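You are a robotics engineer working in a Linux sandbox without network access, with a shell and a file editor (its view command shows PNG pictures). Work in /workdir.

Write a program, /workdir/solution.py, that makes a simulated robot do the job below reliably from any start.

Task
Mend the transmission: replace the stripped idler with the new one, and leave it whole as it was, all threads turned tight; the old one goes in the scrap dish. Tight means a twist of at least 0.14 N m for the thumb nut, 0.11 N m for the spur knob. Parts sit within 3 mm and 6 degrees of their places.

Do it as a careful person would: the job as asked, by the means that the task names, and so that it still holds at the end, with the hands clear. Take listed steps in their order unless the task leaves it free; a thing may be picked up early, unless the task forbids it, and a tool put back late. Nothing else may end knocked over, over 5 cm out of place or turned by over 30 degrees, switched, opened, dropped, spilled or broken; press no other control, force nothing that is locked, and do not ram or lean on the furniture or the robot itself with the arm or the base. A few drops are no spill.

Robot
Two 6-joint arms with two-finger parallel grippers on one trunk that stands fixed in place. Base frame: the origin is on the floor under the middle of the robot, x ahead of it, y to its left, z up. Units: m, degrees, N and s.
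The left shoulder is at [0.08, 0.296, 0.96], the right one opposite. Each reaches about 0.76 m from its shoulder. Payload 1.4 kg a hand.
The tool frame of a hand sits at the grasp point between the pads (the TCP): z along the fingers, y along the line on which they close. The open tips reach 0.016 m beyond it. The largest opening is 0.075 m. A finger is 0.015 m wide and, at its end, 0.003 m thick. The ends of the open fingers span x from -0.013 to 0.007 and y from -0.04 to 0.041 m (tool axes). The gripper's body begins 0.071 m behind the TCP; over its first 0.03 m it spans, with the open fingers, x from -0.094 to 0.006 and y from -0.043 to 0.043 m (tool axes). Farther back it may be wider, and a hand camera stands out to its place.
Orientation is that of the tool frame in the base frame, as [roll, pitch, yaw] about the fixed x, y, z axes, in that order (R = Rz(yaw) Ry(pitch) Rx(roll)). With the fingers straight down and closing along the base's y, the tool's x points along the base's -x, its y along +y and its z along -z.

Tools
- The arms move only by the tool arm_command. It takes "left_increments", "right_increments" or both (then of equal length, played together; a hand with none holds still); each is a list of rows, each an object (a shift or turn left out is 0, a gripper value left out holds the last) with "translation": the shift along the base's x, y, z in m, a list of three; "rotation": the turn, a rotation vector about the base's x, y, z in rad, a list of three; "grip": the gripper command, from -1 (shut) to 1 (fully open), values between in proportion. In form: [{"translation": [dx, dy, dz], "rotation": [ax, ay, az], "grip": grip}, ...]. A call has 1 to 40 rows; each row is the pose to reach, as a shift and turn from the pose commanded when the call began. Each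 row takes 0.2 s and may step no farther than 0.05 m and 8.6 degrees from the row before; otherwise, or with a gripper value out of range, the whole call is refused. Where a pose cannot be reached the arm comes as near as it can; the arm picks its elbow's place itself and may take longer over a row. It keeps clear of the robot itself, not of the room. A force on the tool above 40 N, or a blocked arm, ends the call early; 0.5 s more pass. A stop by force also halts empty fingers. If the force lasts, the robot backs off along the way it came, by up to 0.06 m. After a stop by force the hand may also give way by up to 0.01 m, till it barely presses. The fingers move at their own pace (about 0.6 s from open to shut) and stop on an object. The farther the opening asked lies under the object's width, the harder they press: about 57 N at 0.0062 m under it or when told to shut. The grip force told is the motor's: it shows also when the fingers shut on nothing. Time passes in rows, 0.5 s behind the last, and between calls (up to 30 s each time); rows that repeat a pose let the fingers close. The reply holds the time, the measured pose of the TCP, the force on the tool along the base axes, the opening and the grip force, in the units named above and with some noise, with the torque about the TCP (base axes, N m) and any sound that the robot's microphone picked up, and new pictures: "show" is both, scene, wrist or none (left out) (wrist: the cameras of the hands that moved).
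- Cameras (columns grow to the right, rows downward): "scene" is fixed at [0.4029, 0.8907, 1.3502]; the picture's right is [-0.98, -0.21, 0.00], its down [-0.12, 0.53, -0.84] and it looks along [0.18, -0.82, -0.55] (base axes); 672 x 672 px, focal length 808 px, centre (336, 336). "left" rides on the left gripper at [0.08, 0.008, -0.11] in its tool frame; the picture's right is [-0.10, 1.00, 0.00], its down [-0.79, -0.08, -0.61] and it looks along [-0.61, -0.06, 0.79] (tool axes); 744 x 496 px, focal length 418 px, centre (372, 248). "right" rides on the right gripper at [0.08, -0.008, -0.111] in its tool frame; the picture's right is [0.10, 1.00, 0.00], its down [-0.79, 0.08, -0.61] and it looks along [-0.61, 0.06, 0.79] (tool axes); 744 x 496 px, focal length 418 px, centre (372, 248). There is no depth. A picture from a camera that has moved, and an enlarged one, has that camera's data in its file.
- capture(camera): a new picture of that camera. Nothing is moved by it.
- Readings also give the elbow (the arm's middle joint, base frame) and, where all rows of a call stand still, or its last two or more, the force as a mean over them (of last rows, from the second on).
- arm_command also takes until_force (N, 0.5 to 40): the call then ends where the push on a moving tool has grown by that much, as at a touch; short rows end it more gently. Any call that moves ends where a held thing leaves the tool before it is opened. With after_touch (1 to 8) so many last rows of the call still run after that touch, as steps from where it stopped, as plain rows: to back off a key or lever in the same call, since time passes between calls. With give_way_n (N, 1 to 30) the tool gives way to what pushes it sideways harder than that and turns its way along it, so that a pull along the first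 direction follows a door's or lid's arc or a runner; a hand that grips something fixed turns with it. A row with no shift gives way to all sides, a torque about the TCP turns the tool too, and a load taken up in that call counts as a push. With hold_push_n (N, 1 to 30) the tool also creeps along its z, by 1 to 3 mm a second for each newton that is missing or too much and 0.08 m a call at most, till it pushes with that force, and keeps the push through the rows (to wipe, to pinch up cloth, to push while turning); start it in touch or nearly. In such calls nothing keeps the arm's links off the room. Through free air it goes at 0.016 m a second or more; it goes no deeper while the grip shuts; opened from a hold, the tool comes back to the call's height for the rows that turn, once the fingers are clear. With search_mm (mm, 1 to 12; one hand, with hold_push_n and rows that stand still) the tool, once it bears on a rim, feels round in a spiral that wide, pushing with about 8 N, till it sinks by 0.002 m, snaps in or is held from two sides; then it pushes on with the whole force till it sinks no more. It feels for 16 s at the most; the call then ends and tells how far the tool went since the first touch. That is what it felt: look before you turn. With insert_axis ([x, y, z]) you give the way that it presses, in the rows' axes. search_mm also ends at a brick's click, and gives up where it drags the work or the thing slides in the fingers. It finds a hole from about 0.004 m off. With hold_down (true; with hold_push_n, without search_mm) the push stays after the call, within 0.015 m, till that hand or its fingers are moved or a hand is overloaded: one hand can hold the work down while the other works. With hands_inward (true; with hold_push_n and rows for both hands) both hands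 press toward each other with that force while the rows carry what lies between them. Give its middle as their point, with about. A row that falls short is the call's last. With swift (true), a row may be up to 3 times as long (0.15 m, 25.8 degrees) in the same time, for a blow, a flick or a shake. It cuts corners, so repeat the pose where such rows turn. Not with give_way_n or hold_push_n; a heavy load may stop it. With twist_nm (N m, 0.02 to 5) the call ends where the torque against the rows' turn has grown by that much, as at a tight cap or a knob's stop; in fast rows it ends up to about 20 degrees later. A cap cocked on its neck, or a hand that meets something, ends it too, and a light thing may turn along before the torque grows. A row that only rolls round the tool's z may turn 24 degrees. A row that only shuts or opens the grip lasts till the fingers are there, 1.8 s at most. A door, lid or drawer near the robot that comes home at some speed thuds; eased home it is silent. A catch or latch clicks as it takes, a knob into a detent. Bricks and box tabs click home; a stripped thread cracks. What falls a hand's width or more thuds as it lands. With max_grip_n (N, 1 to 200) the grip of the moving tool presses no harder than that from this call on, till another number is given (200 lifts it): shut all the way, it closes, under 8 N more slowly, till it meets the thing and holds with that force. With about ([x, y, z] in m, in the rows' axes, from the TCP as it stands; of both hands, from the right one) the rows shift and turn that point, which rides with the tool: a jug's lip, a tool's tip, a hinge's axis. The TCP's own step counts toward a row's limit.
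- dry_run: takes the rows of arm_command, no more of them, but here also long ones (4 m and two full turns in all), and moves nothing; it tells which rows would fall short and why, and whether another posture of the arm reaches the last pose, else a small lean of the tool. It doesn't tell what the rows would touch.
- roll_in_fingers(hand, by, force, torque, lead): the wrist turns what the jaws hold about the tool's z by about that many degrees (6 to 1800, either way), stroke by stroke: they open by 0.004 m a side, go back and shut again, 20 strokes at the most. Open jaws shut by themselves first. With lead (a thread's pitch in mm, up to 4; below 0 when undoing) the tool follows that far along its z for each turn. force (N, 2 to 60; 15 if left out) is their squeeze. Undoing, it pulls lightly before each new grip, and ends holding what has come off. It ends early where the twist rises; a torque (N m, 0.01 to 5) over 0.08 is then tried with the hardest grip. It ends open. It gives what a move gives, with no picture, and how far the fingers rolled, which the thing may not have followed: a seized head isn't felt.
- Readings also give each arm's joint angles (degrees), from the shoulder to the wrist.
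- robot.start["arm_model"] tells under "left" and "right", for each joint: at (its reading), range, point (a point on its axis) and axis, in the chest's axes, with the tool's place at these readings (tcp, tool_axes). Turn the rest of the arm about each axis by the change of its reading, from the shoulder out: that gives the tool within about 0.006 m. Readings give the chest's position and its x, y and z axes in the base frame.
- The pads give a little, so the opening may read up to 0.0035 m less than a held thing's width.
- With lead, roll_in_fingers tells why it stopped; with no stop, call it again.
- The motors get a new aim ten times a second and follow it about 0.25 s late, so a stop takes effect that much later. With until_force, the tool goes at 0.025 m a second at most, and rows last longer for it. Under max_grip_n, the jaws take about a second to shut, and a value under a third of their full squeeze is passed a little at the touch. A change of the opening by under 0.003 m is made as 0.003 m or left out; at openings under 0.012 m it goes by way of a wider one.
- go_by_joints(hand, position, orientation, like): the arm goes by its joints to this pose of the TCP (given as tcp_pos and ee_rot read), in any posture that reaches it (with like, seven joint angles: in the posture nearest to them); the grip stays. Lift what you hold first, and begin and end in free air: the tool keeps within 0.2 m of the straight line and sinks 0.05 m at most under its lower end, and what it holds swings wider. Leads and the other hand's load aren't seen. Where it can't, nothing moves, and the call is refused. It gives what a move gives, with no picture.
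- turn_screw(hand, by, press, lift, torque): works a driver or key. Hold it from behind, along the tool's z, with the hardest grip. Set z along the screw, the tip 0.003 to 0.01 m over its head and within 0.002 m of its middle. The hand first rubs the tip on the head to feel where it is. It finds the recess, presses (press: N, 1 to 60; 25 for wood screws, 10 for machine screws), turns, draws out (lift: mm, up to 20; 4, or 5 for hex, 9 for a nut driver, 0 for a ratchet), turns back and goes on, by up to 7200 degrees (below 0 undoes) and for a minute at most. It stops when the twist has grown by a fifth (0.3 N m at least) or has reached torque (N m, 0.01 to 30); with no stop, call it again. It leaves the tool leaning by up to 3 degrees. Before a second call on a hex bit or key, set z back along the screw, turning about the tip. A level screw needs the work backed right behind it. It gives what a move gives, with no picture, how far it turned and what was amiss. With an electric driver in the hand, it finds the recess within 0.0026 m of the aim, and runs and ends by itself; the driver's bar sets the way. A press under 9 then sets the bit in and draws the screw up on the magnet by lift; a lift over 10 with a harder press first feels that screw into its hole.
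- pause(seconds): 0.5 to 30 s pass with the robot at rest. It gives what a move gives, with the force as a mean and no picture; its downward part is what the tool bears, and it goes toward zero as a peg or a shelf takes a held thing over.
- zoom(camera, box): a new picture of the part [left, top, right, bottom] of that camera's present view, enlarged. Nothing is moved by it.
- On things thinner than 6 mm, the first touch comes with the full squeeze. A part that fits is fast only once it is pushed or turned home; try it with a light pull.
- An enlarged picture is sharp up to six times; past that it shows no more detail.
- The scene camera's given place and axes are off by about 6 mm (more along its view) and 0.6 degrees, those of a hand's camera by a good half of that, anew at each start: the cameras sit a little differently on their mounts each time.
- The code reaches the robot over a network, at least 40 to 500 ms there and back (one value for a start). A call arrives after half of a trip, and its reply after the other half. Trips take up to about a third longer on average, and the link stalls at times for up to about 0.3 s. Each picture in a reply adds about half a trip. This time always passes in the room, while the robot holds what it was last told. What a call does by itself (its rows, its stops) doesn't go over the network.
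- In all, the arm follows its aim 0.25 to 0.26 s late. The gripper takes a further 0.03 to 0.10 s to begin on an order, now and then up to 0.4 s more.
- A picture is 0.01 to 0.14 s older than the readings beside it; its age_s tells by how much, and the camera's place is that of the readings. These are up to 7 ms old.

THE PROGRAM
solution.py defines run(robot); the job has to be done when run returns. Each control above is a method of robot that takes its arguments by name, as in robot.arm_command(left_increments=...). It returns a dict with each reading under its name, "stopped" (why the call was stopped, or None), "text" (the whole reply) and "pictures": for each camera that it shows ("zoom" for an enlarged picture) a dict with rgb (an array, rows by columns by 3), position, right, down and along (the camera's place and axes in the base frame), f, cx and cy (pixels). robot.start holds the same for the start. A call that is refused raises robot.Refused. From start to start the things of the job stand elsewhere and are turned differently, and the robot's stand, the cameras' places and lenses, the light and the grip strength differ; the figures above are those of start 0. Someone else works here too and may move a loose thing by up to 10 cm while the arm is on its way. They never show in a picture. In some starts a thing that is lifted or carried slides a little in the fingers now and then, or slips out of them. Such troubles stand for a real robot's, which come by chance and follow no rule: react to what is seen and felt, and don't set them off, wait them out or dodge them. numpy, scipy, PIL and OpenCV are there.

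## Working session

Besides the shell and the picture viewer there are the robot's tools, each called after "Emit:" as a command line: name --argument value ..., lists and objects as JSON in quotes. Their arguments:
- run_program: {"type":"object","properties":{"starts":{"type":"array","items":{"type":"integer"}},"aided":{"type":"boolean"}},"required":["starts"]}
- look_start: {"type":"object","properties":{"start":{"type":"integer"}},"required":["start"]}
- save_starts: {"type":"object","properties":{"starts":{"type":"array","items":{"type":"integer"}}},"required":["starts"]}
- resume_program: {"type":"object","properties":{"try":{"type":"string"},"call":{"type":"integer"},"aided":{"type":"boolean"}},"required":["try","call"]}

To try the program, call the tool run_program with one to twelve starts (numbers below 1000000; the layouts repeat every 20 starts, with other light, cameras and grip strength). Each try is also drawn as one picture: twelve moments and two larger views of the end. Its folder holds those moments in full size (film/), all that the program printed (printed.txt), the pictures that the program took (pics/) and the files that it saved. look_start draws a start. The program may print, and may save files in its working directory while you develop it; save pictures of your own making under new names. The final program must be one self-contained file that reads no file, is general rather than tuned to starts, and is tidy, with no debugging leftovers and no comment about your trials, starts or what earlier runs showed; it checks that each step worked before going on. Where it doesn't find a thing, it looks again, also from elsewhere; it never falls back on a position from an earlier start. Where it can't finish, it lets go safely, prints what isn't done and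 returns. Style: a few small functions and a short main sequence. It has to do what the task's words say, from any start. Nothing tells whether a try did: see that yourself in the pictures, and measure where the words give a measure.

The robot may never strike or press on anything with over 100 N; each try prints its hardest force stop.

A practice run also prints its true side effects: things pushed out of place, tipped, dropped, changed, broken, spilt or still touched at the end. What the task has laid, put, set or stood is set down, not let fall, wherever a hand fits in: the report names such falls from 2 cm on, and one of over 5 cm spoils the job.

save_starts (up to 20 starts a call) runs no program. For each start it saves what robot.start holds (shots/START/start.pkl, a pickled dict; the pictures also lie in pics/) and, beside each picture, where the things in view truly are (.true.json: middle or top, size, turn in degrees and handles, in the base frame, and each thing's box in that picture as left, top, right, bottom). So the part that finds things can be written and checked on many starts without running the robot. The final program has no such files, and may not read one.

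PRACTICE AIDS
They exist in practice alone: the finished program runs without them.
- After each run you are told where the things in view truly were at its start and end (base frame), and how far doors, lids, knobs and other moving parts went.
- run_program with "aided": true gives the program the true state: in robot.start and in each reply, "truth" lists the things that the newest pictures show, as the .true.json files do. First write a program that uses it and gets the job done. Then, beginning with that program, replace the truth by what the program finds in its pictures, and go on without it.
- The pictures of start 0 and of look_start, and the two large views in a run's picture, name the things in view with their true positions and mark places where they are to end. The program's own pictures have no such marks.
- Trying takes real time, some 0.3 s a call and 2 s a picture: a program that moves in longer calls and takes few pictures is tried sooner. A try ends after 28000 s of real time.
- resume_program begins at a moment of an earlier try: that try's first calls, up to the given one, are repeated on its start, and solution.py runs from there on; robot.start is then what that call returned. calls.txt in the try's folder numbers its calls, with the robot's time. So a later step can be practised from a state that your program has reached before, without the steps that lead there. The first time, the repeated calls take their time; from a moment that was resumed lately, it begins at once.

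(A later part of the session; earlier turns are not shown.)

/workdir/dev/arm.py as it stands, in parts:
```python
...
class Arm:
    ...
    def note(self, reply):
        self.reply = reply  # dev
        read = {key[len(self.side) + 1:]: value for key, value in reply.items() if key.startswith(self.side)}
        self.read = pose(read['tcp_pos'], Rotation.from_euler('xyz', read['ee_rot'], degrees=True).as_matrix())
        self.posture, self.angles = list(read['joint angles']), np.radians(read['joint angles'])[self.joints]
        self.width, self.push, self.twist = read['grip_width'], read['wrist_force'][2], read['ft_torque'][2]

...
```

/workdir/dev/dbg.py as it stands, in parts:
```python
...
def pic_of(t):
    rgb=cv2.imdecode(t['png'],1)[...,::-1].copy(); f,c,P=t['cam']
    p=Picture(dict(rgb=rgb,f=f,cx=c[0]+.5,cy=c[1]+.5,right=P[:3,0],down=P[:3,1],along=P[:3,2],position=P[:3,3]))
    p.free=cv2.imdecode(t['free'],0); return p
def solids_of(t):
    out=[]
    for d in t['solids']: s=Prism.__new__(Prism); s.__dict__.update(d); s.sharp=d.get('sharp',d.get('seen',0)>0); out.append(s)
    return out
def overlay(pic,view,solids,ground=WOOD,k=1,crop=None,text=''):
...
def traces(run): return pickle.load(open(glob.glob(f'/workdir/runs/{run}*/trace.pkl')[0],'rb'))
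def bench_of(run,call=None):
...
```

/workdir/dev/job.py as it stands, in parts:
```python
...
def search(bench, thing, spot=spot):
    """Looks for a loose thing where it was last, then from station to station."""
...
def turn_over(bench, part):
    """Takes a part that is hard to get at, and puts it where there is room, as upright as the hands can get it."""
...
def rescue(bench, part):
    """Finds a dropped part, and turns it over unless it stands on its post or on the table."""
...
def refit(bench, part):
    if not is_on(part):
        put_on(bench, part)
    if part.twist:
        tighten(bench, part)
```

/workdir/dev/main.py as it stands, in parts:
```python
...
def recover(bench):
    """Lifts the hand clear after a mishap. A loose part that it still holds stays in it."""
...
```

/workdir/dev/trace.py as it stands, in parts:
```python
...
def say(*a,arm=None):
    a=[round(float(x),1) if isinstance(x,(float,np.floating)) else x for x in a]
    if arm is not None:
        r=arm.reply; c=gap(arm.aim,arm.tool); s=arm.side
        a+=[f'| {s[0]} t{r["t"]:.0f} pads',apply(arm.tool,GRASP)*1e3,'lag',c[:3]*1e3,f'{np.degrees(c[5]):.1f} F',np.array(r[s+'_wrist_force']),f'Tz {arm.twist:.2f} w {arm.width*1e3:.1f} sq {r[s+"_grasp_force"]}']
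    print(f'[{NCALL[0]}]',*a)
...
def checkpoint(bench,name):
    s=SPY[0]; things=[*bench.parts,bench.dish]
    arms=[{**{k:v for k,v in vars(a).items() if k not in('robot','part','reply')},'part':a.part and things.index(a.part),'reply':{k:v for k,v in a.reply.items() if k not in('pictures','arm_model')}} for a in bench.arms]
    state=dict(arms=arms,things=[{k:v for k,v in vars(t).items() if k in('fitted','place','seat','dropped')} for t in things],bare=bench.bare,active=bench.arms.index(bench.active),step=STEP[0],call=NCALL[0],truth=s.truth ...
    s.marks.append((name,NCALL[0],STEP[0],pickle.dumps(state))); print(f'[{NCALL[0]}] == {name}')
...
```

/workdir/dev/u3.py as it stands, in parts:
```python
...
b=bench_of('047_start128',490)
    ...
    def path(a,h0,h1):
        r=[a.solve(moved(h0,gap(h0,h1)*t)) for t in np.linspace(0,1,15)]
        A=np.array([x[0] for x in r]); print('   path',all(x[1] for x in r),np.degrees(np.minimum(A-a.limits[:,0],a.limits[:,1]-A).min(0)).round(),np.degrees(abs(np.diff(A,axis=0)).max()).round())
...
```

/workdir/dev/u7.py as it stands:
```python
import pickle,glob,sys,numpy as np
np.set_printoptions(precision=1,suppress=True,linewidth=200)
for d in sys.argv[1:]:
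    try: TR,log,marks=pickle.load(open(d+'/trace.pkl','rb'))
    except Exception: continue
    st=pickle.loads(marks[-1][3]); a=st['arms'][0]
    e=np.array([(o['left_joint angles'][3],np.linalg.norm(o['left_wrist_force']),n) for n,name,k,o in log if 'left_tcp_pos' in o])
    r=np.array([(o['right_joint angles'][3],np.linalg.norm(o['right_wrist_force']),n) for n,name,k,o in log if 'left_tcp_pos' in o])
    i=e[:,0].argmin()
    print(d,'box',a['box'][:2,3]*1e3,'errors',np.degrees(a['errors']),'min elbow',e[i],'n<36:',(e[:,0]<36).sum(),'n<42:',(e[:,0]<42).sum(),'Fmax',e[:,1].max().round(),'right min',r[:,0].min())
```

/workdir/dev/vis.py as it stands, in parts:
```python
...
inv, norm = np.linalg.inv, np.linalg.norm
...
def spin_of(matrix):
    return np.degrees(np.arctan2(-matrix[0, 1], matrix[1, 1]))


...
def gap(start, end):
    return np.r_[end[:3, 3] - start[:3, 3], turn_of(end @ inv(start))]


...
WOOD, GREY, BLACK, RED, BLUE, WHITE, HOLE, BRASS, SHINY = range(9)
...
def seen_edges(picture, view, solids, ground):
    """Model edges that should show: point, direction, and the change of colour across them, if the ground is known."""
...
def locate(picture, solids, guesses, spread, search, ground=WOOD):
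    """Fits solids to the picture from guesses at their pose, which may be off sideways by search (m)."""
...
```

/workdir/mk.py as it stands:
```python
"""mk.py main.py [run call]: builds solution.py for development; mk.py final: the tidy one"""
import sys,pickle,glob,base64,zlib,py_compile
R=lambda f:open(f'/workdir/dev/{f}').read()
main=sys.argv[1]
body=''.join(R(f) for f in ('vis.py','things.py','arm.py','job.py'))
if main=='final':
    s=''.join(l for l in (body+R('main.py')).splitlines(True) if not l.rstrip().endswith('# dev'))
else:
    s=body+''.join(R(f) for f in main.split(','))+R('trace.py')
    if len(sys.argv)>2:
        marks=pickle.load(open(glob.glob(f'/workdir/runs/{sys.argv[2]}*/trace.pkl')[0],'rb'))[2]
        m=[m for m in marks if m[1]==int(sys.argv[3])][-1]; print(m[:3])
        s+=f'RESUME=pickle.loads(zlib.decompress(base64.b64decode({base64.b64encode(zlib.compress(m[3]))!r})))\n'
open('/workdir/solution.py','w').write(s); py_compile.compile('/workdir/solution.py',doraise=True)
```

```bash
cd /workdir; grep -E "stances|pick|seen|grip" runs/066_start156/log.txt | cut -c1-160; python3 dev/u7.py runs/066_start156; cat > dev/x20.py <<'E'

def jam(bench):
    arm = bench.left; arm.note(arm.robot.start); arm.command, arm.aim = arm.read, arm.tool
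    recover(bench); say('after', arm=arm); refit(bench, bench.parts[6])
def plan(bench, _plan=plan):
    return _plan(bench)[:10] + [('jam', jam)]
E
python3 mk.py main.py,x20.py 060_start156 340
```

```text
[323] stances [(30, 46), (35, 59)]
[323] pick new idler left 30 -0.0
[325] seen new idler [ 5.4 -0.4  3.9 -0.2 -0.1 -5.6] err [5.5 0.9 4.4] yaw -51.0 tilt 0
[334] grip new idler | l t798 pads [ 135.  -115.6   22. ] lag [ 2.3 -3.1  2.9] -0.0 F [ 3.9 -1.3  1. ] Tz 0.01 w 13.7 sq 53.4
runs/066_start156 box [490.1 196.5] errors [ 0.6 -0.2  0.8  4.1  0.4  1.5] min elbow [ 38.1  13.3 330. ] n<36: 0 n<42: 10 Fmax 16.0 right min 109.6
('holding new idler', 340, 10)
```

Emit:
resume_program --try "059_start156" --call 365 --aided true

```text
start 156: the program ran to its end; ended at 870 s after 23 calls; force stops 0; side effects: none; picture: runs/067_start156/film.png
truly, at the start (base frame, m): idler middle [0.637, 0.087, 0.749], turned -51.0 degrees; transmission cover middle [0.51, 0.202, 0.775], turned -90.0 degrees; spur gear middle [0.51, 0.232, 0.796], turned -90.0 degrees; thumb nut middle [0.51, 0.272, 0.793], turned -90.0 degrees; thumb nut middle [0.51, 0.132, 0.793], turned -90.0 degrees; spur knob middle [0.51, 0.232, 0.81], turned -90.0 degrees; gear scrap top [0.422, -0.015, 0.744], turned -148.0 degrees; scrap dish middle [0.422, -0.015, 0.752], turned -148.0 degrees
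truly, at the end (base frame, m): top gear middle [0.51, 0.232, 0.78], turned -90.0 degrees; output gear middle [0.51, 0.173, 0.771], turned -90.0 degrees; idler middle [0.51, 0.209, 0.771], turned -141.0 degrees; transmission cover middle [0.406, 0.416, 0.75], turned 15.0 degrees; spur gear middle [0.406, 0.19, 0.747], turned -45.0 degrees; thumb nut middle [0.389, 0.296, 0.747], turned -3.0 degrees; thumb nut middle [0.36, 0.252, 0.747], turned -135.0 degrees; spur knob middle [0.404, 0.254, 0.747], turned -134.0 degrees; stripped idler middle [0.424, -0.019, 0.753], turned -33.0 degrees; gear scrap top [0.422, -0.015, 0.744], turned -148.0 degrees
```

```bash
cd /workdir; python3 mk.py final; awk 'length>120{print FILENAME": "FNR}' solution.py; grep -nE "say\(|truths|checkpoint|trace\(|# dev|err\(" solution.py; wc -l solution.py; cp solution.py bak/final_068.py; mkdir -p bak/dev11 && cp dev/{vis,things,arm,job,main}.py bak/dev11/
```

```text
1508 solution.py
```

Emit:
run_program --starts '[160,161,162,163,164,165,166,167,168,169,170,171]'

```text
start 160: the program ran to its end; ended at 1959 s after 891 calls; force stops 0; side effects: none; picture: runs/068_start160/film.png
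truly, at the start (base frame, m): idler middle [0.559, 0.036, 0.749], turned 127.0 degrees; transmission cover middle [0.56, 0.202, 0.775], turned -90.0 degrees; spur gear middle [0.56, 0.232, 0.796], turned -90.0 degrees; thumb nut middle [0.56, 0.272, 0.793], turned -90.0 degrees; thumb nut middle [0.56, 0.132, 0.793], turned -90.0 degrees; spur knob middle [0.56, 0.232, 0.81], turned -90.0 degrees; gear scrap top [0.528, -0.086, 0.744], turned -138.0 degrees; scrap dish middle [0.528, -0.086, 0.752], turned -138.0 degrees
truly, at the end (base frame, m): transmission cover middle [0.56, 0.202, 0.775], turned -90.0 degrees; spur gear middle [0.56, 0.232, 0.796], turned -89.0 degrees; thumb nut middle [0.56, 0.272, 0.793], turned -66.0 degrees; thumb nut middle [0.56, 0.132, 0.793], turned -45.0 degrees; spur knob middle [0.56, 0.232, 0.81], turned -23.0 degrees; stripped idler middle [0.534, -0.085, 0.753], turned -49.0 degrees; gear scrap top [0.529, -0.086, 0.744], turned -138.0 degrees

start 161: the program ran to its end; ended at 1778 s after 800 calls; force stops 0; side effects: none; picture: runs/068_start161/film.png
truly, at the start (base frame, m): idler middle [0.286, 0.04, 0.749], turned -134.0 degrees; transmission cover middle [0.41, 0.102, 0.775], turned -90.0 degrees; spur gear middle [0.41, 0.132, 0.796], turned -90.0 degrees; thumb nut middle [0.41, 0.172, 0.793], turned -90.0 degrees; thumb nut middle [0.41, 0.032, 0.793], turned -90.0 degrees; spur knob middle [0.41, 0.132, 0.81], turned -90.0 degrees; gear scrap top [0.442, -0.207, 0.744], turned -76.0 degrees; scrap dish middle [0.442, -0.207, 0.752], turned -76.0 degrees; leaflet middle [0.712, 0.115, 0.873], turned -74.0 degrees
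truly, at the end (base frame, m): transmission cover middle [0.41, 0.102, 0.775], turned -90.0 degrees; spur gear middle [0.41, 0.132, 0.796], turned -89.0 degrees; thumb nut middle [0.41, 0.172, 0.793], turned -49.0 degrees; spur knob middle [0.41, 0.132, 0.81], turned -31.0 degrees; stripped idler middle [0.445, -0.208, 0.753], turned -50.0 degrees; gear scrap top [0.442, -0.207, 0.744], turned -76.0 degrees; scrap dish middle [0.442, -0.207, 0.752], turned -76.0 degrees

start 162: the program ran to its end; ended at 1906 s after 859 calls; force stops 0; side effects: none; picture: runs/068_start162/film.png
truly, at the start (base frame, m): idler middle [0.333, -0.038, 0.749], turned -23.0 degrees; transmission cover middle [0.51, 0.102, 0.775], turned -90.0 degrees; spur gear middle [0.51, 0.132, 0.796], turned -90.0 degrees; thumb nut middle [0.51, 0.172, 0.793], turned -90.0 degrees; thumb nut middle [0.51, 0.032, 0.793], turned -90.0 degrees; spur knob middle [0.51, 0.132, 0.81], turned -90.0 degrees; gear scrap top [0.524, -0.21, 0.744], turned -91.0 degrees; scrap dish middle [0.524, -0.21, 0.752], turned -91.0 degrees
truly, at the end (base frame, m): transmission cover middle [0.511, 0.101, 0.775], turned -90.0 degrees; spur gear middle [0.511, 0.132, 0.796], turned -89.0 degrees; thumb nut middle [0.51, 0.172, 0.793], turned -36.0 degrees; thumb nut middle [0.51, 0.032, 0.793], turned -162.0 degrees; spur knob middle [0.51, 0.132, 0.81], turned -141.0 degrees; stripped idler middle [0.529, -0.213, 0.753], turned -60.0 degrees; gear scrap top [0.525, -0.21, 0.744], turned -91.0 degrees; scrap dish middle [0.525, -0.21, 0.752], turned -91.0 degrees
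Trouble: the left arm stopped in row 6 (left hand): the held thing left the tool; the commanded pose is now the measured one

start 163: the program ran to its end; ended at 1594 s after 785 calls; force stops 0; side effects: none; picture: runs/068_start163/film.png
truly, at the start (base frame, m): idler middle [0.337, 0.302, 0.749], turned -113.0 degrees; transmission cover middle [0.51, 0.202, 0.775], turned -90.0 degrees; spur gear middle [0.51, 0.232, 0.796], turned -90.0 degrees; thumb nut middle [0.51, 0.272, 0.793], turned -90.0 degrees; thumb nut middle [0.51, 0.132, 0.793], turned -90.0 degrees; spur knob middle [0.51, 0.232, 0.81], turned -90.0 degrees; gear scrap top [0.498, -0.032, 0.744], turned 52.0 degrees; scrap dish middle [0.498, -0.032, 0.752], turned 52.0 degrees
truly, at the end (base frame, m): transmission cover middle [0.511, 0.202, 0.775], turned -90.0 degrees; spur gear middle [0.51, 0.233, 0.796], turned -89.0 degrees; thumb nut middle [0.51, 0.272, 0.793], turned -36.0 degrees; thumb nut middle [0.51, 0.132, 0.793], turned -37.0 degrees; spur knob middle [0.51, 0.232, 0.81], turned -10.0 degrees; stripped idler middle [0.5, -0.035, 0.753], turned -35.0 degrees; gear scrap top [0.498, -0.032, 0.744], turned 52.0 degrees

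start 164: the program ran to its end; ended at 1630 s after 779 calls; force stops 0; side effects: none; picture: runs/068_start164/film.png
truly, at the start (base frame, m): idler middle [0.442, -0.056, 0.749], turned 21.0 degrees; transmission cover middle [0.41, 0.102, 0.775], turned -90.0 degrees; spur gear middle [0.41, 0.132, 0.796], turned -90.0 degrees; thumb nut middle [0.41, 0.172, 0.793], turned -90.0 degrees; thumb nut middle [0.41, 0.032, 0.793], turned -90.0 degrees; spur knob middle [0.41, 0.132, 0.81], turned -90.0 degrees; gear scrap top [0.579, -0.105, 0.744], turned -120.0 degrees; leaflet middle [0.68, 0.212, 0.873], turned -84.0 degrees; scrap dish middle [0.579, -0.105, 0.752], turned -120.0 degrees
truly, at the end (base frame, m): transmission cover middle [0.411, 0.102, 0.775], turned -90.0 degrees; spur gear middle [0.411, 0.132, 0.796], turned -89.0 degrees; thumb nut middle [0.41, 0.172, 0.793], turned -39.0 degrees; thumb nut middle [0.41, 0.032, 0.793], turned 178.0 degrees; spur knob middle [0.41, 0.132, 0.81], turned -142.0 degrees; stripped idler middle [0.587, -0.104, 0.753], turned -63.0 degrees; gear scrap top [0.58, -0.105, 0.744], turned -120.0 degrees

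start 165: the program ran to its end; ended at 1586 s after 756 calls; force stops 0; side effects: none; picture: runs/068_start165/film.png
truly, at the start (base frame, m): idler middle [0.53, 0.12, 0.749], turned -153.0 degrees; transmission cover middle [0.46, 0.252, 0.775], turned -90.0 degrees; spur gear middle [0.46, 0.282, 0.796], turned -90.0 degrees; thumb nut middle [0.46, 0.322, 0.793], turned -90.0 degrees; thumb nut middle [0.46, 0.182, 0.793], turned -90.0 degrees; spur knob middle [0.46, 0.282, 0.81], turned -90.0 degrees; gear scrap top [0.54, -0.082, 0.744], turned -63.0 degrees; scrap dish middle [0.54, -0.082, 0.752], turned -63.0 degrees
truly, at the end (base frame, m): transmission cover middle [0.461, 0.252, 0.775], turned -90.0 degrees; spur gear middle [0.461, 0.282, 0.796], turned -88.0 degrees; thumb nut middle [0.46, 0.322, 0.793], turned -43.0 degrees; thumb nut middle [0.46, 0.182, 0.793], turned -39.0 degrees; spur knob middle [0.46, 0.282, 0.81], turned -13.0 degrees; stripped idler middle [0.544, -0.08, 0.753], turned -49.0 degrees; gear scrap top [0.54, -0.082, 0.744], turned -63.0 degrees

start 166: the program ran to its end; ended at 1705 s after 849 calls; force stops 0; side effects: none; picture: runs/068_start166/film.png
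truly, at the start (base frame, m): idler middle [0.305, -0.042, 0.749], turned -52.0 degrees; transmission cover middle [0.41, 0.102, 0.775], turned -90.0 degrees; spur gear middle [0.41, 0.132, 0.796], turned -90.0 degrees; thumb nut middle [0.41, 0.172, 0.793], turned -90.0 degrees; thumb nut middle [0.41, 0.032, 0.793], turned -90.0 degrees; spur knob middle [0.41, 0.132, 0.81], turned -90.0 degrees; gear scrap top [0.469, -0.237, 0.744], turned -57.0 degrees; scrap dish middle [0.469, -0.237, 0.752], turned -57.0 degrees; leaflet middle [0.615, 0.226, 0.873], turned -88.0 degrees
truly, at the end (base frame, m): transmission cover middle [0.41, 0.102, 0.775], turned -90.0 degrees; spur gear middle [0.41, 0.132, 0.796], turned -88.0 degrees; thumb nut middle [0.41, 0.172, 0.793], turned -36.0 degrees; thumb nut middle [0.41, 0.032, 0.793], turned -180.0 degrees; spur knob middle [0.41, 0.132, 0.81], turned -144.0 degrees; stripped idler middle [0.474, -0.24, 0.753], turned -63.0 degrees; gear scrap top [0.47, -0.237, 0.744], turned -57.0 degrees; scrap dish middle [0.47, -0.237, 0.752], turned -57.0 degrees; leaflet middle [0.615, 0.226, 0.873], turned -88.0 degrees

start 167: the program ran to its end; ended at 1483 s after 704 calls; force stops 0; side effects: none; picture: runs/068_start167/film.png
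truly, at the start (base frame, m): idler middle [0.324, -0.003, 0.749], turned 34.0 degrees; transmission cover middle [0.36, 0.152, 0.775], turned -90.0 degrees; spur gear middle [0.36, 0.182, 0.796], turned -90.0 degrees; thumb nut middle [0.36, 0.222, 0.793], turned -90.0 degrees; thumb nut middle [0.36, 0.082, 0.793], turned -90.0 degrees; spur knob middle [0.36, 0.182, 0.81], turned -90.0 degrees; gear scrap top [0.462, -0.045, 0.744], turned -99.0 degrees; scrap dish middle [0.462, -0.045, 0.752], turned -99.0 degrees; leaflet middle [0.639, 0.171, 0.873], turned -87.0 degrees
truly, at the end (base frame, m): transmission cover middle [0.36, 0.152, 0.775], turned -90.0 degrees; spur gear middle [0.36, 0.182, 0.796], turned -88.0 degrees; thumb nut middle [0.36, 0.222, 0.793], turned -39.0 degrees; thumb nut middle [0.36, 0.082, 0.793], turned 178.0 degrees; spur knob middle [0.36, 0.182, 0.81], turned -153.0 degrees; stripped idler middle [0.466, -0.045, 0.753], turned -34.0 degrees; gear scrap top [0.462, -0.045, 0.744], turned -99.0 degrees

start 168: the program ran to its end; ended at 1631 s after 744 calls; force stops 0; side effects: none; picture: runs/068_start168/film.png
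truly, at the start (base frame, m): idler middle [0.283, 0.011, 0.749], turned 175.0 degrees; transmission cover middle [0.41, 0.202, 0.775], turned -90.0 degrees; spur gear middle [0.41, 0.232, 0.796], turned -90.0 degrees; thumb nut middle [0.41, 0.272, 0.793], turned -90.0 degrees; thumb nut middle [0.41, 0.132, 0.793], turned -90.0 degrees; spur knob middle [0.41, 0.232, 0.81], turned -90.0 degrees; gear scrap top [0.4, 0.007, 0.744], turned -24.0 degrees; scrap dish middle [0.4, 0.007, 0.752], turned -24.0 degrees; leaflet middle [0.627, 0.219, 0.873], turned -85.0 degrees
truly, at the end (base frame, m): transmission cover middle [0.41, 0.202, 0.775], turned -90.0 degrees; spur gear middle [0.41, 0.233, 0.796], turned -87.0 degrees; thumb nut middle [0.41, 0.272, 0.793], turned -35.0 degrees; thumb nut middle [0.41, 0.132, 0.793], turned -174.0 degrees; spur knob middle [0.41, 0.232, 0.81], turned -147.0 degrees; stripped idler middle [0.403, 0.002, 0.753], turned -35.0 degrees; gear scrap top [0.401, 0.006, 0.744], turned -24.0 degrees; leaflet middle [0.627, 0.219, 0.873], turned -85.0 degrees

start 169: the program ran to its end; ended at 1620 s after 721 calls; force stops 0; side effects: none; picture: runs/068_start169/film.png
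truly, at the start (base frame, m): idler middle [0.394, 0.073, 0.749], turned -170.0 degrees; transmission cover middle [0.41, 0.202, 0.775], turned -90.0 degrees; spur gear middle [0.41, 0.232, 0.796], turned -90.0 degrees; thumb nut middle [0.41, 0.272, 0.793], turned -90.0 degrees; thumb nut middle [0.41, 0.132, 0.793], turned -90.0 degrees; spur knob middle [0.41, 0.232, 0.81], turned -90.0 degrees; gear scrap top [0.357, -0.076, 0.744], turned 175.0 degrees; scrap dish middle [0.357, -0.076, 0.752], turned 175.0 degrees; leaflet middle [0.653, 0.194, 0.873], turned -89.0 degrees
truly, at the end (base frame, m): transmission cover middle [0.41, 0.202, 0.775], turned -90.0 degrees; spur gear middle [0.41, 0.232, 0.796], turned -88.0 degrees; thumb nut middle [0.41, 0.272, 0.793], turned -56.0 degrees; thumb nut middle [0.41, 0.132, 0.793], turned 172.0 degrees; spur knob middle [0.41, 0.232, 0.81], turned -7.0 degrees; stripped idler middle [0.36, -0.08, 0.753], turned -34.0 degrees; gear scrap top [0.357, -0.076, 0.744], turned 175.0 degrees; scrap dish middle [0.357, -0.076, 0.752], turned 175.0 degrees

start 170: the program ran to its end; ended at 1147 s after 410 calls; force stops 0; side effects: none; picture: runs/068_start170/film.png
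truly, at the start (base frame, m): idler middle [0.545, -0.096, 0.749], turned -59.0 degrees; transmission cover middle [0.51, 0.052, 0.775], turned -90.0 degrees; spur gear middle [0.51, 0.082, 0.796], turned -90.0 degrees; thumb nut middle [0.51, 0.122, 0.793], turned -90.0 degrees; thumb nut middle [0.51, -0.018, 0.793], turned -90.0 degrees; spur knob middle [0.51, 0.082, 0.81], turned -90.0 degrees; gear scrap top [0.534, -0.265, 0.744], turned -66.0 degrees; scrap dish middle [0.534, -0.265, 0.752], turned -66.0 degrees
truly, at the end (base frame, m): top gear middle [0.51, 0.083, 0.78], turned -90.0 degrees; output gear middle [0.51, 0.023, 0.771], turned -90.0 degrees; idler middle [0.545, -0.096, 0.749], turned -59.0 degrees; transmission cover middle [0.411, 0.153, 0.755], turned -25.0 degrees; spur gear middle [0.405, 0.041, 0.747], turned -61.0 degrees; thumb nut middle [0.358, 0.103, 0.747], turned -90.0 degrees; spur knob middle [0.406, 0.1, 0.747], turned -151.0 degrees; stripped idler middle [0.51, 0.059, 0.771], turned -90.0 degrees; gear scrap top [0.534, -0.265, 0.744], turned -66.0 degrees; scrap dish middle [0.534, -0.265, 0.752], turned -66.0 degrees
Trouble: the left arm stopped in row 10 (left hand): the held thing left the tool; the commanded pose is now the measured one
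Trouble: the cover does not show from close by
Trouble: the cover does not show from close by
Trouble: the cover does not show from close by
Trouble: the cover does not show from close by
Trouble: the cover does not show from close by
Trouble: the cover does not show from close by
Not done: take off the cover, scrap the stripped idler, fit the new idler, fit the cover, fit the left thumb nut, fit the right thumb nut, fit the spur gear, fit the spur knob

start 171: the program ran to its end; ended at 1831 s after 961 calls; force stops 0; side effects: none; picture: runs/068_start171/film.png
truly, at the start (base frame, m): idler middle [0.611, -0.005, 0.749], turned -132.0 degrees; transmission cover middle [0.56, 0.152, 0.775], turned -90.0 degrees; spur gear middle [0.56, 0.182, 0.796], turned -90.0 degrees; thumb nut middle [0.56, 0.222, 0.793], turned -90.0 degrees; thumb nut middle [0.56, 0.082, 0.793], turned -90.0 degrees; spur knob middle [0.56, 0.182, 0.81], turned -90.0 degrees; gear scrap top [0.501, -0.125, 0.744], turned -103.0 degrees; scrap dish middle [0.501, -0.125, 0.752], turned -103.0 degrees
truly, at the end (base frame, m): transmission cover middle [0.561, 0.151, 0.775], turned -90.0 degrees; spur gear middle [0.56, 0.182, 0.796], turned -88.0 degrees; thumb nut middle [0.56, 0.222, 0.793], turned -39.0 degrees; thumb nut middle [0.56, 0.082, 0.793], turned -130.0 degrees; spur knob middle [0.56, 0.182, 0.81], turned -147.0 degrees; stripped idler middle [0.507, -0.125, 0.753], turned -45.0 degrees; gear scrap top [0.502, -0.125, 0.744], turned -103.0 degrees; scrap dish middle [0.502, -0.125, 0.752], turned -103.0 degrees
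```

View /workdir/runs/068_start170/film.png

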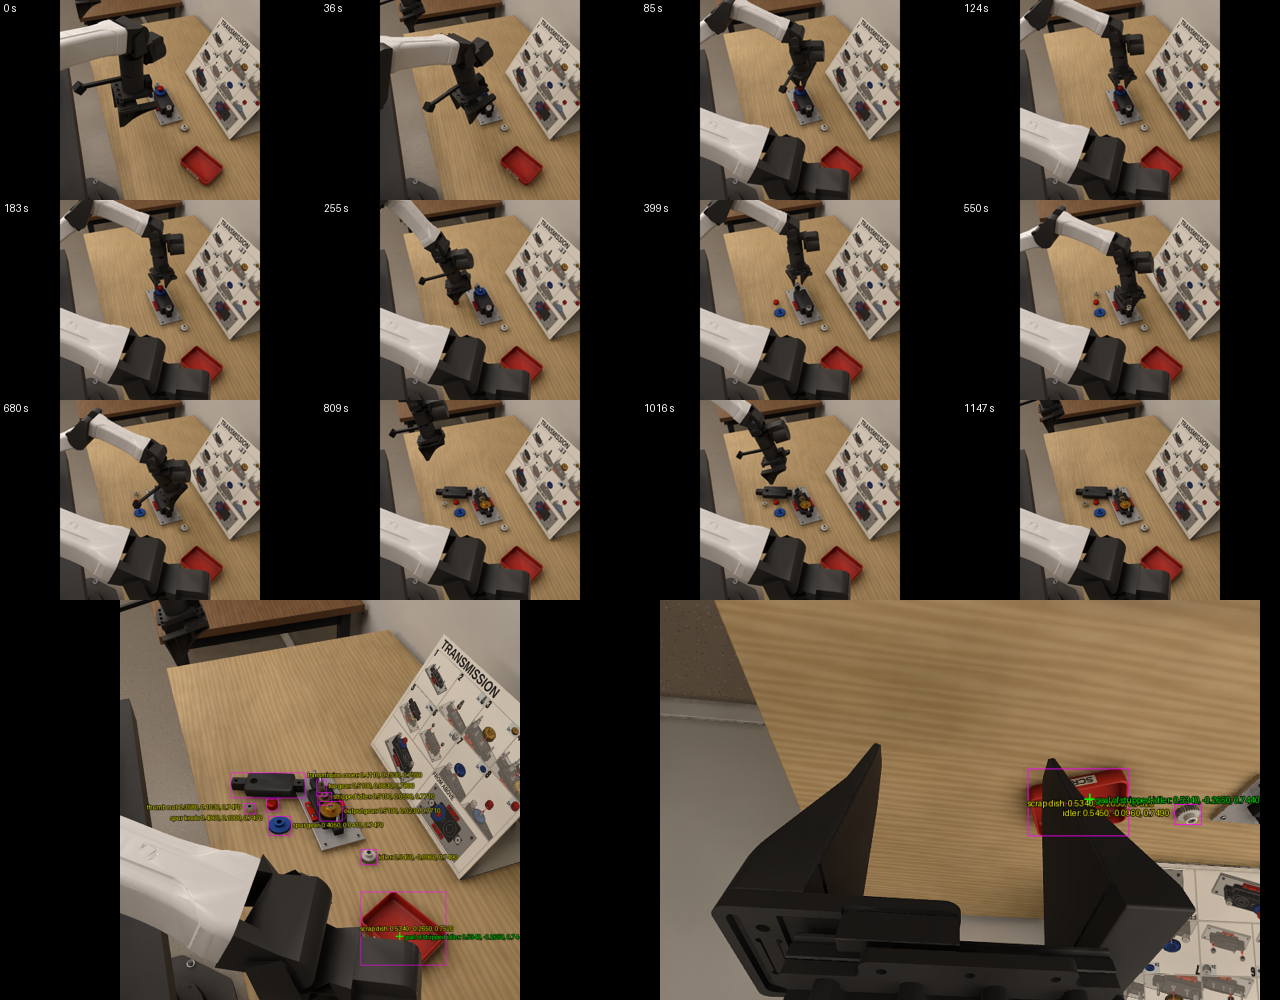

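```bash
cd /workdir; ls runs/068_start170/pics | grep png | tr '\n' ' ' | sed 's/.png//g' | tail -c 1200; echo; ls runs/068_start161/pics | grep png | tail -8 | tr '\n' ' '; cat dev/sheet.py
```

```text
000_left 000_right 000_scene 004_left 006_left 009_left 011_left 014_left 018_right 020_right 023_right 025_right 028_right 029_zoom 031_right 035_left 036_zoom 135_zoom 136_left 150_left 151_zoom 162_zoom 163_left 176_left 177_zoom 246_zoom 247_left 259_left 260_zoom 360_zoom 361_left 374_left 375_zoom 391_left 392_zoom 393_zoom 394_zoom 395_zoom 396_zoom 399_zoom 404_left 405_zoom 406_zoom 407_zoom 408_zoom 410_zoom 412_zoom 417_left 418_zoom 419_zoom 420_zoom 422_zoom 423_zoom 425_zoom 430_left 431_zoom 432_zoom 434_zoom 435_zoom 436_zoom 438_zoom 444_left 445_zoom 446_zoom 447_zoom 448_zoom 449_zoom 452_zoom 457_left 458_zoom 459_zoom 460_zoom 461_zoom 462_zoom 465_zoom 
770_left.png 772_left.png 776_left.png 777_zoom.png 779_left.png 780_zoom.png 865_left.png 866_zoom.png import sys
from PIL import Image, ImageDraw
d,cols,w=sys.argv[1],int(sys.argv[2]),int(sys.argv[3]); names=sys.argv[4:]
import glob
h=w*2//3; rows=-(-len(names)//cols); S=Image.new('RGB',(cols*w,rows*h))
for i,n in enumerate(names):
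    im=Image.open(glob.glob(f'{d}/pics/{n}_*.png')[0]).convert('RGB').resize((w,h)); ImageDraw.Draw(im).text((4,4),n,fill=(255,255,0)); S.paste(im,(i%cols*w,i//cols*h))
S.save('/workdir/sheet.png')
```

```bash
cd /workdir; python3 dev/sheet.py runs/068_start170 2 640 391 393 399 412
```

```text
(no output)
```

View /workdir/sheet.png

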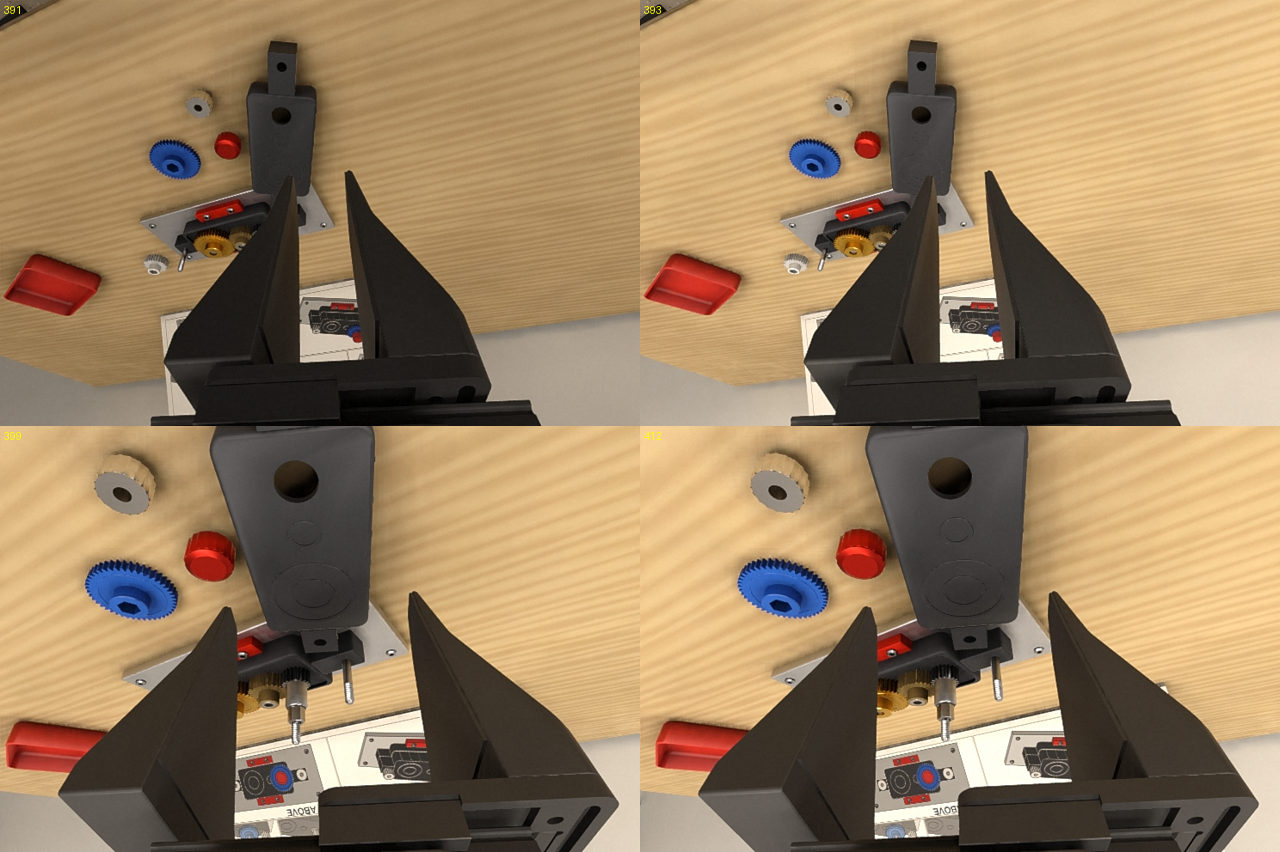

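```bash
cd /workdir; grep -n -B6 -A6 go_by_joints runs/068_start170/calls.txt | head -16 | tr '\n' ';'; cat > dev/x21.py <<'E'

def plan(bench, _plan=plan):
    return _plan(bench)[:9]
E
python3 mk.py main.py,x21.py
```

```text
331-331 742.5 s arm_command;332-332 744.8 s arm_command;333-333 746.5 s arm_command;334-334 749.8 s arm_command;335-335 750.9 s arm_command;336-336 751.8 s arm_command;337:337 752.7 s go_by_joints;338-338 754.7 s arm_command;339-339 754.9 s capture;340-340 755.4 s zoom;341-341 768.0 s zoom;342-342 782.3 s zoom;343-343 793.5 s zoom;344-344 809.3 s zoom;345-345 812.2 s arm_command;346-346 812.4 s zoom;
```

Emit:
run_program --starts '[170]' --aided true

```text
start 170: the program ran to its end; ended at 770 s after 351 calls; force stops 0; side effects: none; picture: runs/069_start170/film.png
truly, at the start (base frame, m): idler middle [0.545, -0.096, 0.749], turned -59.0 degrees; transmission cover middle [0.51, 0.052, 0.775], turned -90.0 degrees; spur gear middle [0.51, 0.082, 0.796], turned -90.0 degrees; thumb nut middle [0.51, 0.122, 0.793], turned -90.0 degrees; thumb nut middle [0.51, -0.018, 0.793], turned -90.0 degrees; spur knob middle [0.51, 0.082, 0.81], turned -90.0 degrees; gear scrap top [0.534, -0.265, 0.744], turned -66.0 degrees; scrap dish middle [0.534, -0.265, 0.752], turned -66.0 degrees
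truly, at the end (base frame, m): top gear middle [0.51, 0.082, 0.78], turned -90.0 degrees; output gear middle [0.51, 0.023, 0.771], turned -90.0 degrees; idler middle [0.545, -0.096, 0.749], turned -59.0 degrees; transmission cover middle [0.374, 0.252, 0.75], turned 0.0 degrees; spur gear middle [0.405, 0.041, 0.747], turned -60.0 degrees; thumb nut middle [0.421, 0.148, 0.747], turned -15.0 degrees; thumb nut middle [0.358, 0.103, 0.747], turned -90.0 degrees; spur knob middle [0.405, 0.1, 0.747], turned -150.0 degrees; stripped idler middle [0.51, 0.059, 0.771], turned -90.0 degrees; gear scrap top [0.534, -0.265, 0.744], turned -66.0 degrees; scrap dish middle [0.534, -0.265, 0.752], turned -66.0 degrees
```

```bash
cd /workdir; grep -E "== (holding cover|step 8)" runs/069_start170/log.txt; cat > dev/x22.py <<'E'

def slipped(bench):
    arm = bench.left; arm.note(arm.robot.start); arm.command, arm.aim = arm.read, arm.tool
    recover(bench); say('after', bench.parts[4].place[:3, 3] * 1e3, spin_of(bench.parts[4].place), arm=arm)
    checkpoint(bench, 'recovered')
    rescue(bench, bench.parts[4])
def plan(bench, _plan=plan):
    return _plan(bench)[:8] + [('slipped', slipped)]
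def attempt(bench, step, *things, tries=1, _attempt=attempt):
    return _attempt(bench, step, *things, tries=1)
E
n=$(grep -E "== holding cover" runs/069_start170/log.txt | sed 's/\[\([0-9]*\)\].*/\1/'); python3 mk.py main.py,x22.py 069_start170 $n
```

```text
[326] == step 8
[337] == holding cover
('holding cover', 337, 8)
```

Emit:
resume_program --try "068_start170" --call 334 --aided true

```text
start 170: the program ran to its end; ended at 809 s after 11 calls; force stops 0; side effects: none; picture: runs/070_start170/film.png
truly, at the start (base frame, m): idler middle [0.545, -0.096, 0.749], turned -59.0 degrees; transmission cover middle [0.51, 0.052, 0.775], turned -90.0 degrees; spur gear middle [0.51, 0.082, 0.796], turned -90.0 degrees; thumb nut middle [0.51, 0.122, 0.793], turned -90.0 degrees; thumb nut middle [0.51, -0.018, 0.793], turned -90.0 degrees; spur knob middle [0.51, 0.082, 0.81], turned -90.0 degrees; gear scrap top [0.534, -0.265, 0.744], turned -66.0 degrees; scrap dish middle [0.534, -0.265, 0.752], turned -66.0 degrees
truly, at the end (base frame, m): top gear middle [0.51, 0.083, 0.78], turned -90.0 degrees; output gear middle [0.51, 0.023, 0.771], turned -90.0 degrees; idler middle [0.545, -0.096, 0.749], turned -59.0 degrees; transmission cover middle [0.411, 0.153, 0.755], turned -25.0 degrees; spur gear middle [0.405, 0.041, 0.747], turned -61.0 degrees; thumb nut middle [0.358, 0.103, 0.747], turned -90.0 degrees; spur knob middle [0.406, 0.1, 0.747], turned -151.0 degrees; stripped idler middle [0.51, 0.059, 0.771], turned -90.0 degrees; gear scrap top [0.534, -0.265, 0.744], turned -66.0 degrees; scrap dish middle [0.534, -0.265, 0.752], turned -66.0 degrees
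```

```bash
cd /workdir; cat runs/070_start170/log.txt | cut -c1-260; ls runs/070_start170/pics | grep png | tr '\n' ' '
```

```text
[337] == step 8
[340] after [-99.1 142.1   0. ] 63.6 | l t753 pads [-99.5 142.4 102.5] lag [-0.8  0.3 -2.4] 0.2 F [ 0.1 -0.3 -0.8] Tz 0.00 w 20.0 sq 0.1
[340] == recovered
[342] #0 n19 f418 share 0.88 d [0.4 3.  0. ] [ 0.6 -0.4 -0.2]
[343] #1 n3 f418 share 0.44 d [ 4.3 11.3 -6.3] [ 1.5  0.8 -1.1]
[344] #2 n3 f418 share 0.49 d [ -4.   19.9 -25.8] [12.5 -8.   8.3]
[345] #3 n3 f418 share 0.40 d [-13.5   5.3 -19.8] [ 13.3 -10.6  16.2]
[346] #4 n3 f418 share 0.39 d [ 15.9 -35.5  32.7] [ -7.7 -10.5  -3.1]
[346] fits [-92.5  98.1  14.1] 3 106; [-92.8  98.2  14.5] 3 106; [-93.2  98.4  15.1] 3 105; [-93.2  98.4  15.1] 3 105; [-93.2  98.4  15.1] 3 105;
[346] found cover [-96.5 100.1   3.6] 64.6 2.9 err [ 2.  -0.8 -0.9] yaw -25.0 tilt 3
[347] hollow 97.2
392_left.png 393_zoom.png 394_zoom.png 395_zoom.png 396_zoom.png 397_zoom.png 
```

```bash
cd /workdir; cat > dev/x22.py <<'E'

def slipped(bench):
    arm = bench.left; arm.note(arm.robot.start); arm.command, arm.aim = arm.read, arm.tool
    recover(bench); cover = bench.parts[4]
    search(bench, cover, spot_dropped)
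    checkpoint(bench, 'found')
    turn_over(bench, cover)
def plan(bench, _plan=plan):
    return _plan(bench)[:8] + [('slipped', slipped)]
def attempt(bench, step, *things, tries=1, _attempt=attempt):
    return _attempt(bench, step, *things, tries=1)
E
python3 mk.py main.py,x22.py 069_start170 337; cat dev/dbg.py | head -40
```

```text
('holding cover', 337, 8)
import sys,pickle,types,json,glob
sys.path.insert(0,'/workdir'); sys.path.insert(0,'/workdir/dev')
from mont import mont
from pio import load
def trace(*a,**k): pass
for _f in ('vis','things','arm','job'):
    try: exec(open(f'/workdir/dev/{_f}.py').read())
    except FileNotFoundError: pass
np.set_printoptions(precision=2,suppress=True,linewidth=200)
def pic_of(t):
    rgb=cv2.imdecode(t['png'],1)[...,::-1].copy(); f,c,P=t['cam']
    p=Picture(dict(rgb=rgb,f=f,cx=c[0]+.5,cy=c[1]+.5,right=P[:3,0],down=P[:3,1],along=P[:3,2],position=P[:3,3]))
    p.free=cv2.imdecode(t['free'],0); return p
def solids_of(t):
    out=[]
    for d in t['solids']: s=Prism.__new__(Prism); s.__dict__.update(d); s.sharp=d.get('sharp',d.get('seen',0)>0); out.append(s)
    return out
def overlay(pic,view,solids,ground=WOOD,k=1,crop=None,text=''):
    im=cv2.resize(pic.rgb[...,::-1],None,fx=k,fy=k,interpolation=cv2.INTER_CUBIC)
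    im=(255*(im/255.)**0.7).astype(np.uint8)
    m=cv2.resize(pic.free,None,fx=k,fy=k)==0; im[m]=im[m]*0.7
    e=seen_edges(pic,view,solids,ground)
    if len(e):
        at,n,off,w=match(pic,view,e,3)
        for a,o,ww in zip(at,off,w):
            cv2.circle(im,tuple(np.round(((a+.5)*k-.5)*16).astype(int)),16,(0,255,0) if ww>.3 and abs(o)<1.5 else (255,0,255),-1,cv2.LINE_AA,4)
    if crop is not None: im=im[crop[1]*k:crop[3]*k,crop[0]*k:crop[2]*k].copy()
    cv2.putText(im,text,(5,22),0,.7,(0,255,255),2)
    return im
def traces(run): return pickle.load(open(glob.glob(f'/workdir/runs/{run}*/trace.pkl')[0],'rb'))
def bench_of(run,call=None):
    marks=traces(run)[2]; R=pickle.loads([m for m in marks if call in (None,m[1])][-1][3])
    b=Bench.__new__(Bench); b.parts,b.dish=make_parts(),Dish('scrap dish'); things=[*b.parts,b.dish]
    for t,d in zip(things,R['things']): vars(t).update(d)
    b.arms=[]
    for d in R['arms']:
        a=Arm.__new__(Arm); vars(a).update(d); a.part=None if d['part'] is None else things[d['part']]; b.arms.append(a)
    b.left,b.right=b.arms; b.bare=R['bare']; b.active=b.arms[R['active']]
    return b
if __name__=='__main__':
```

Emit:
resume_program --try "068_start170" --call 334 --aided true

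```text
start 170: the program ran to its end; ended at 820 s after 17 calls; force stops 0; side effects: none; picture: runs/071_start170/film.png
truly, at the start (base frame, m): idler middle [0.545, -0.096, 0.749], turned -59.0 degrees; transmission cover middle [0.51, 0.052, 0.775], turned -90.0 degrees; spur gear middle [0.51, 0.082, 0.796], turned -90.0 degrees; thumb nut middle [0.51, 0.122, 0.793], turned -90.0 degrees; thumb nut middle [0.51, -0.018, 0.793], turned -90.0 degrees; spur knob middle [0.51, 0.082, 0.81], turned -90.0 degrees; gear scrap top [0.534, -0.265, 0.744], turned -66.0 degrees; scrap dish middle [0.534, -0.265, 0.752], turned -66.0 degrees
truly, at the end (base frame, m): top gear middle [0.51, 0.083, 0.78], turned -90.0 degrees; output gear middle [0.51, 0.023, 0.771], turned -90.0 degrees; idler middle [0.545, -0.096, 0.749], turned -59.0 degrees; transmission cover middle [0.411, 0.153, 0.755], turned -25.0 degrees; spur gear middle [0.405, 0.041, 0.747], turned -61.0 degrees; thumb nut middle [0.358, 0.103, 0.747], turned -90.0 degrees; spur knob middle [0.406, 0.1, 0.747], turned -151.0 degrees; stripped idler middle [0.51, 0.059, 0.771], turned -90.0 degrees; gear scrap top [0.534, -0.265, 0.744], turned -66.0 degrees; scrap dish middle [0.534, -0.265, 0.752], turned -66.0 degrees
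[348] MISHAP the cover does not show from close by 
FAILED at step 8
```

```bash
cd /workdir; tail -8 runs/071_start170/log.txt | cut -c1-200; cat > dev/v1.py <<'E'
import sys; sys.path.insert(0,'/workdir/dev')
from dbg import *
TR=traces('071_start170')[0]
ims=[]
for t in (TR[1],TR[2],TR[-1]):
    p=pic_of(t); S=solids_of(t); ims.append(overlay(p,t['view'],S,SHINY,text=f"{t['call']} {t['share']:.2f}"))
t=TR[-1]; p=pic_of(t); S=solids_of(t); b=bench_of('071_start170'); g=b.parts[4].place
ims.append(overlay(p,inv(p.pose)@g,S,SHINY,text='guess'))
cv2.imwrite('/workdir/sheet.png',np.vstack([np.hstack(ims[:2]),np.hstack(ims[2:])]))
for reach in (0.6,0.1,0.05):
    for ground in (SHINY,WOOD):
        pl,sh=locate(p,S,[g],(0.01,0.3),reach*b.parts[4].radius,ground); print(reach,ground,sh,gap(g,pl)*[1e3,1e3,1e3,57,57,57],len(seen_edges(p,inv(p.pose)@pl,S,ground)))
E
python3 dev/v1.py
```

```text
[346] == found
[346] turn over cover left -25.4 20 20
[348] #5 n3 f418 share 0.40 d [ 14.  -10.8  10.6] [-17.8  -2.5  -3.8]
Trouble: the cover does not show from close by
[348] MISHAP the cover does not show from close by | l t811 pads [-91.9  99.   57.2] lag [1.1 0.3 2.1] 0.5 F [-3.2  2.   2. ] Tz 0.04 w 69.9 sq 0.2
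   truth top gear [ 0. 31. 40.] -90.0 0; output gear [  0. -29.  31.] -90.0 0; idler [  35. -148.    9.] -59.0 0; transmission cover [-99. 101.  15.] -25.0 3; spur gear [-105.  -11.    7.] -61.0 0; th
Not done: slipped
FAILED at step 8
0.6 8 0.3953488372093023 [ 14.44 -15.34  11.47 -17.74  -2.48  -3.78] 257
0.6 0 0.39156626506024095 [ 4.54 -6.6   5.09 -5.34 -7.48 -1.66] 164
0.1 8 0.98 [-1.43 -2.55  0.16 -0.39 -0.19 -0.07] 200
0.1 0 0.759493670886076 [-1.8  -2.08  0.29  0.63 -0.53 -0.12] 159
0.05 8 0.98 [-1.42 -2.55  0.16 -0.39 -0.19 -0.07] 200
0.05 0 0.7547169811320755 [-1.8  -2.08  0.29  0.62 -0.53 -0.12] 159
```

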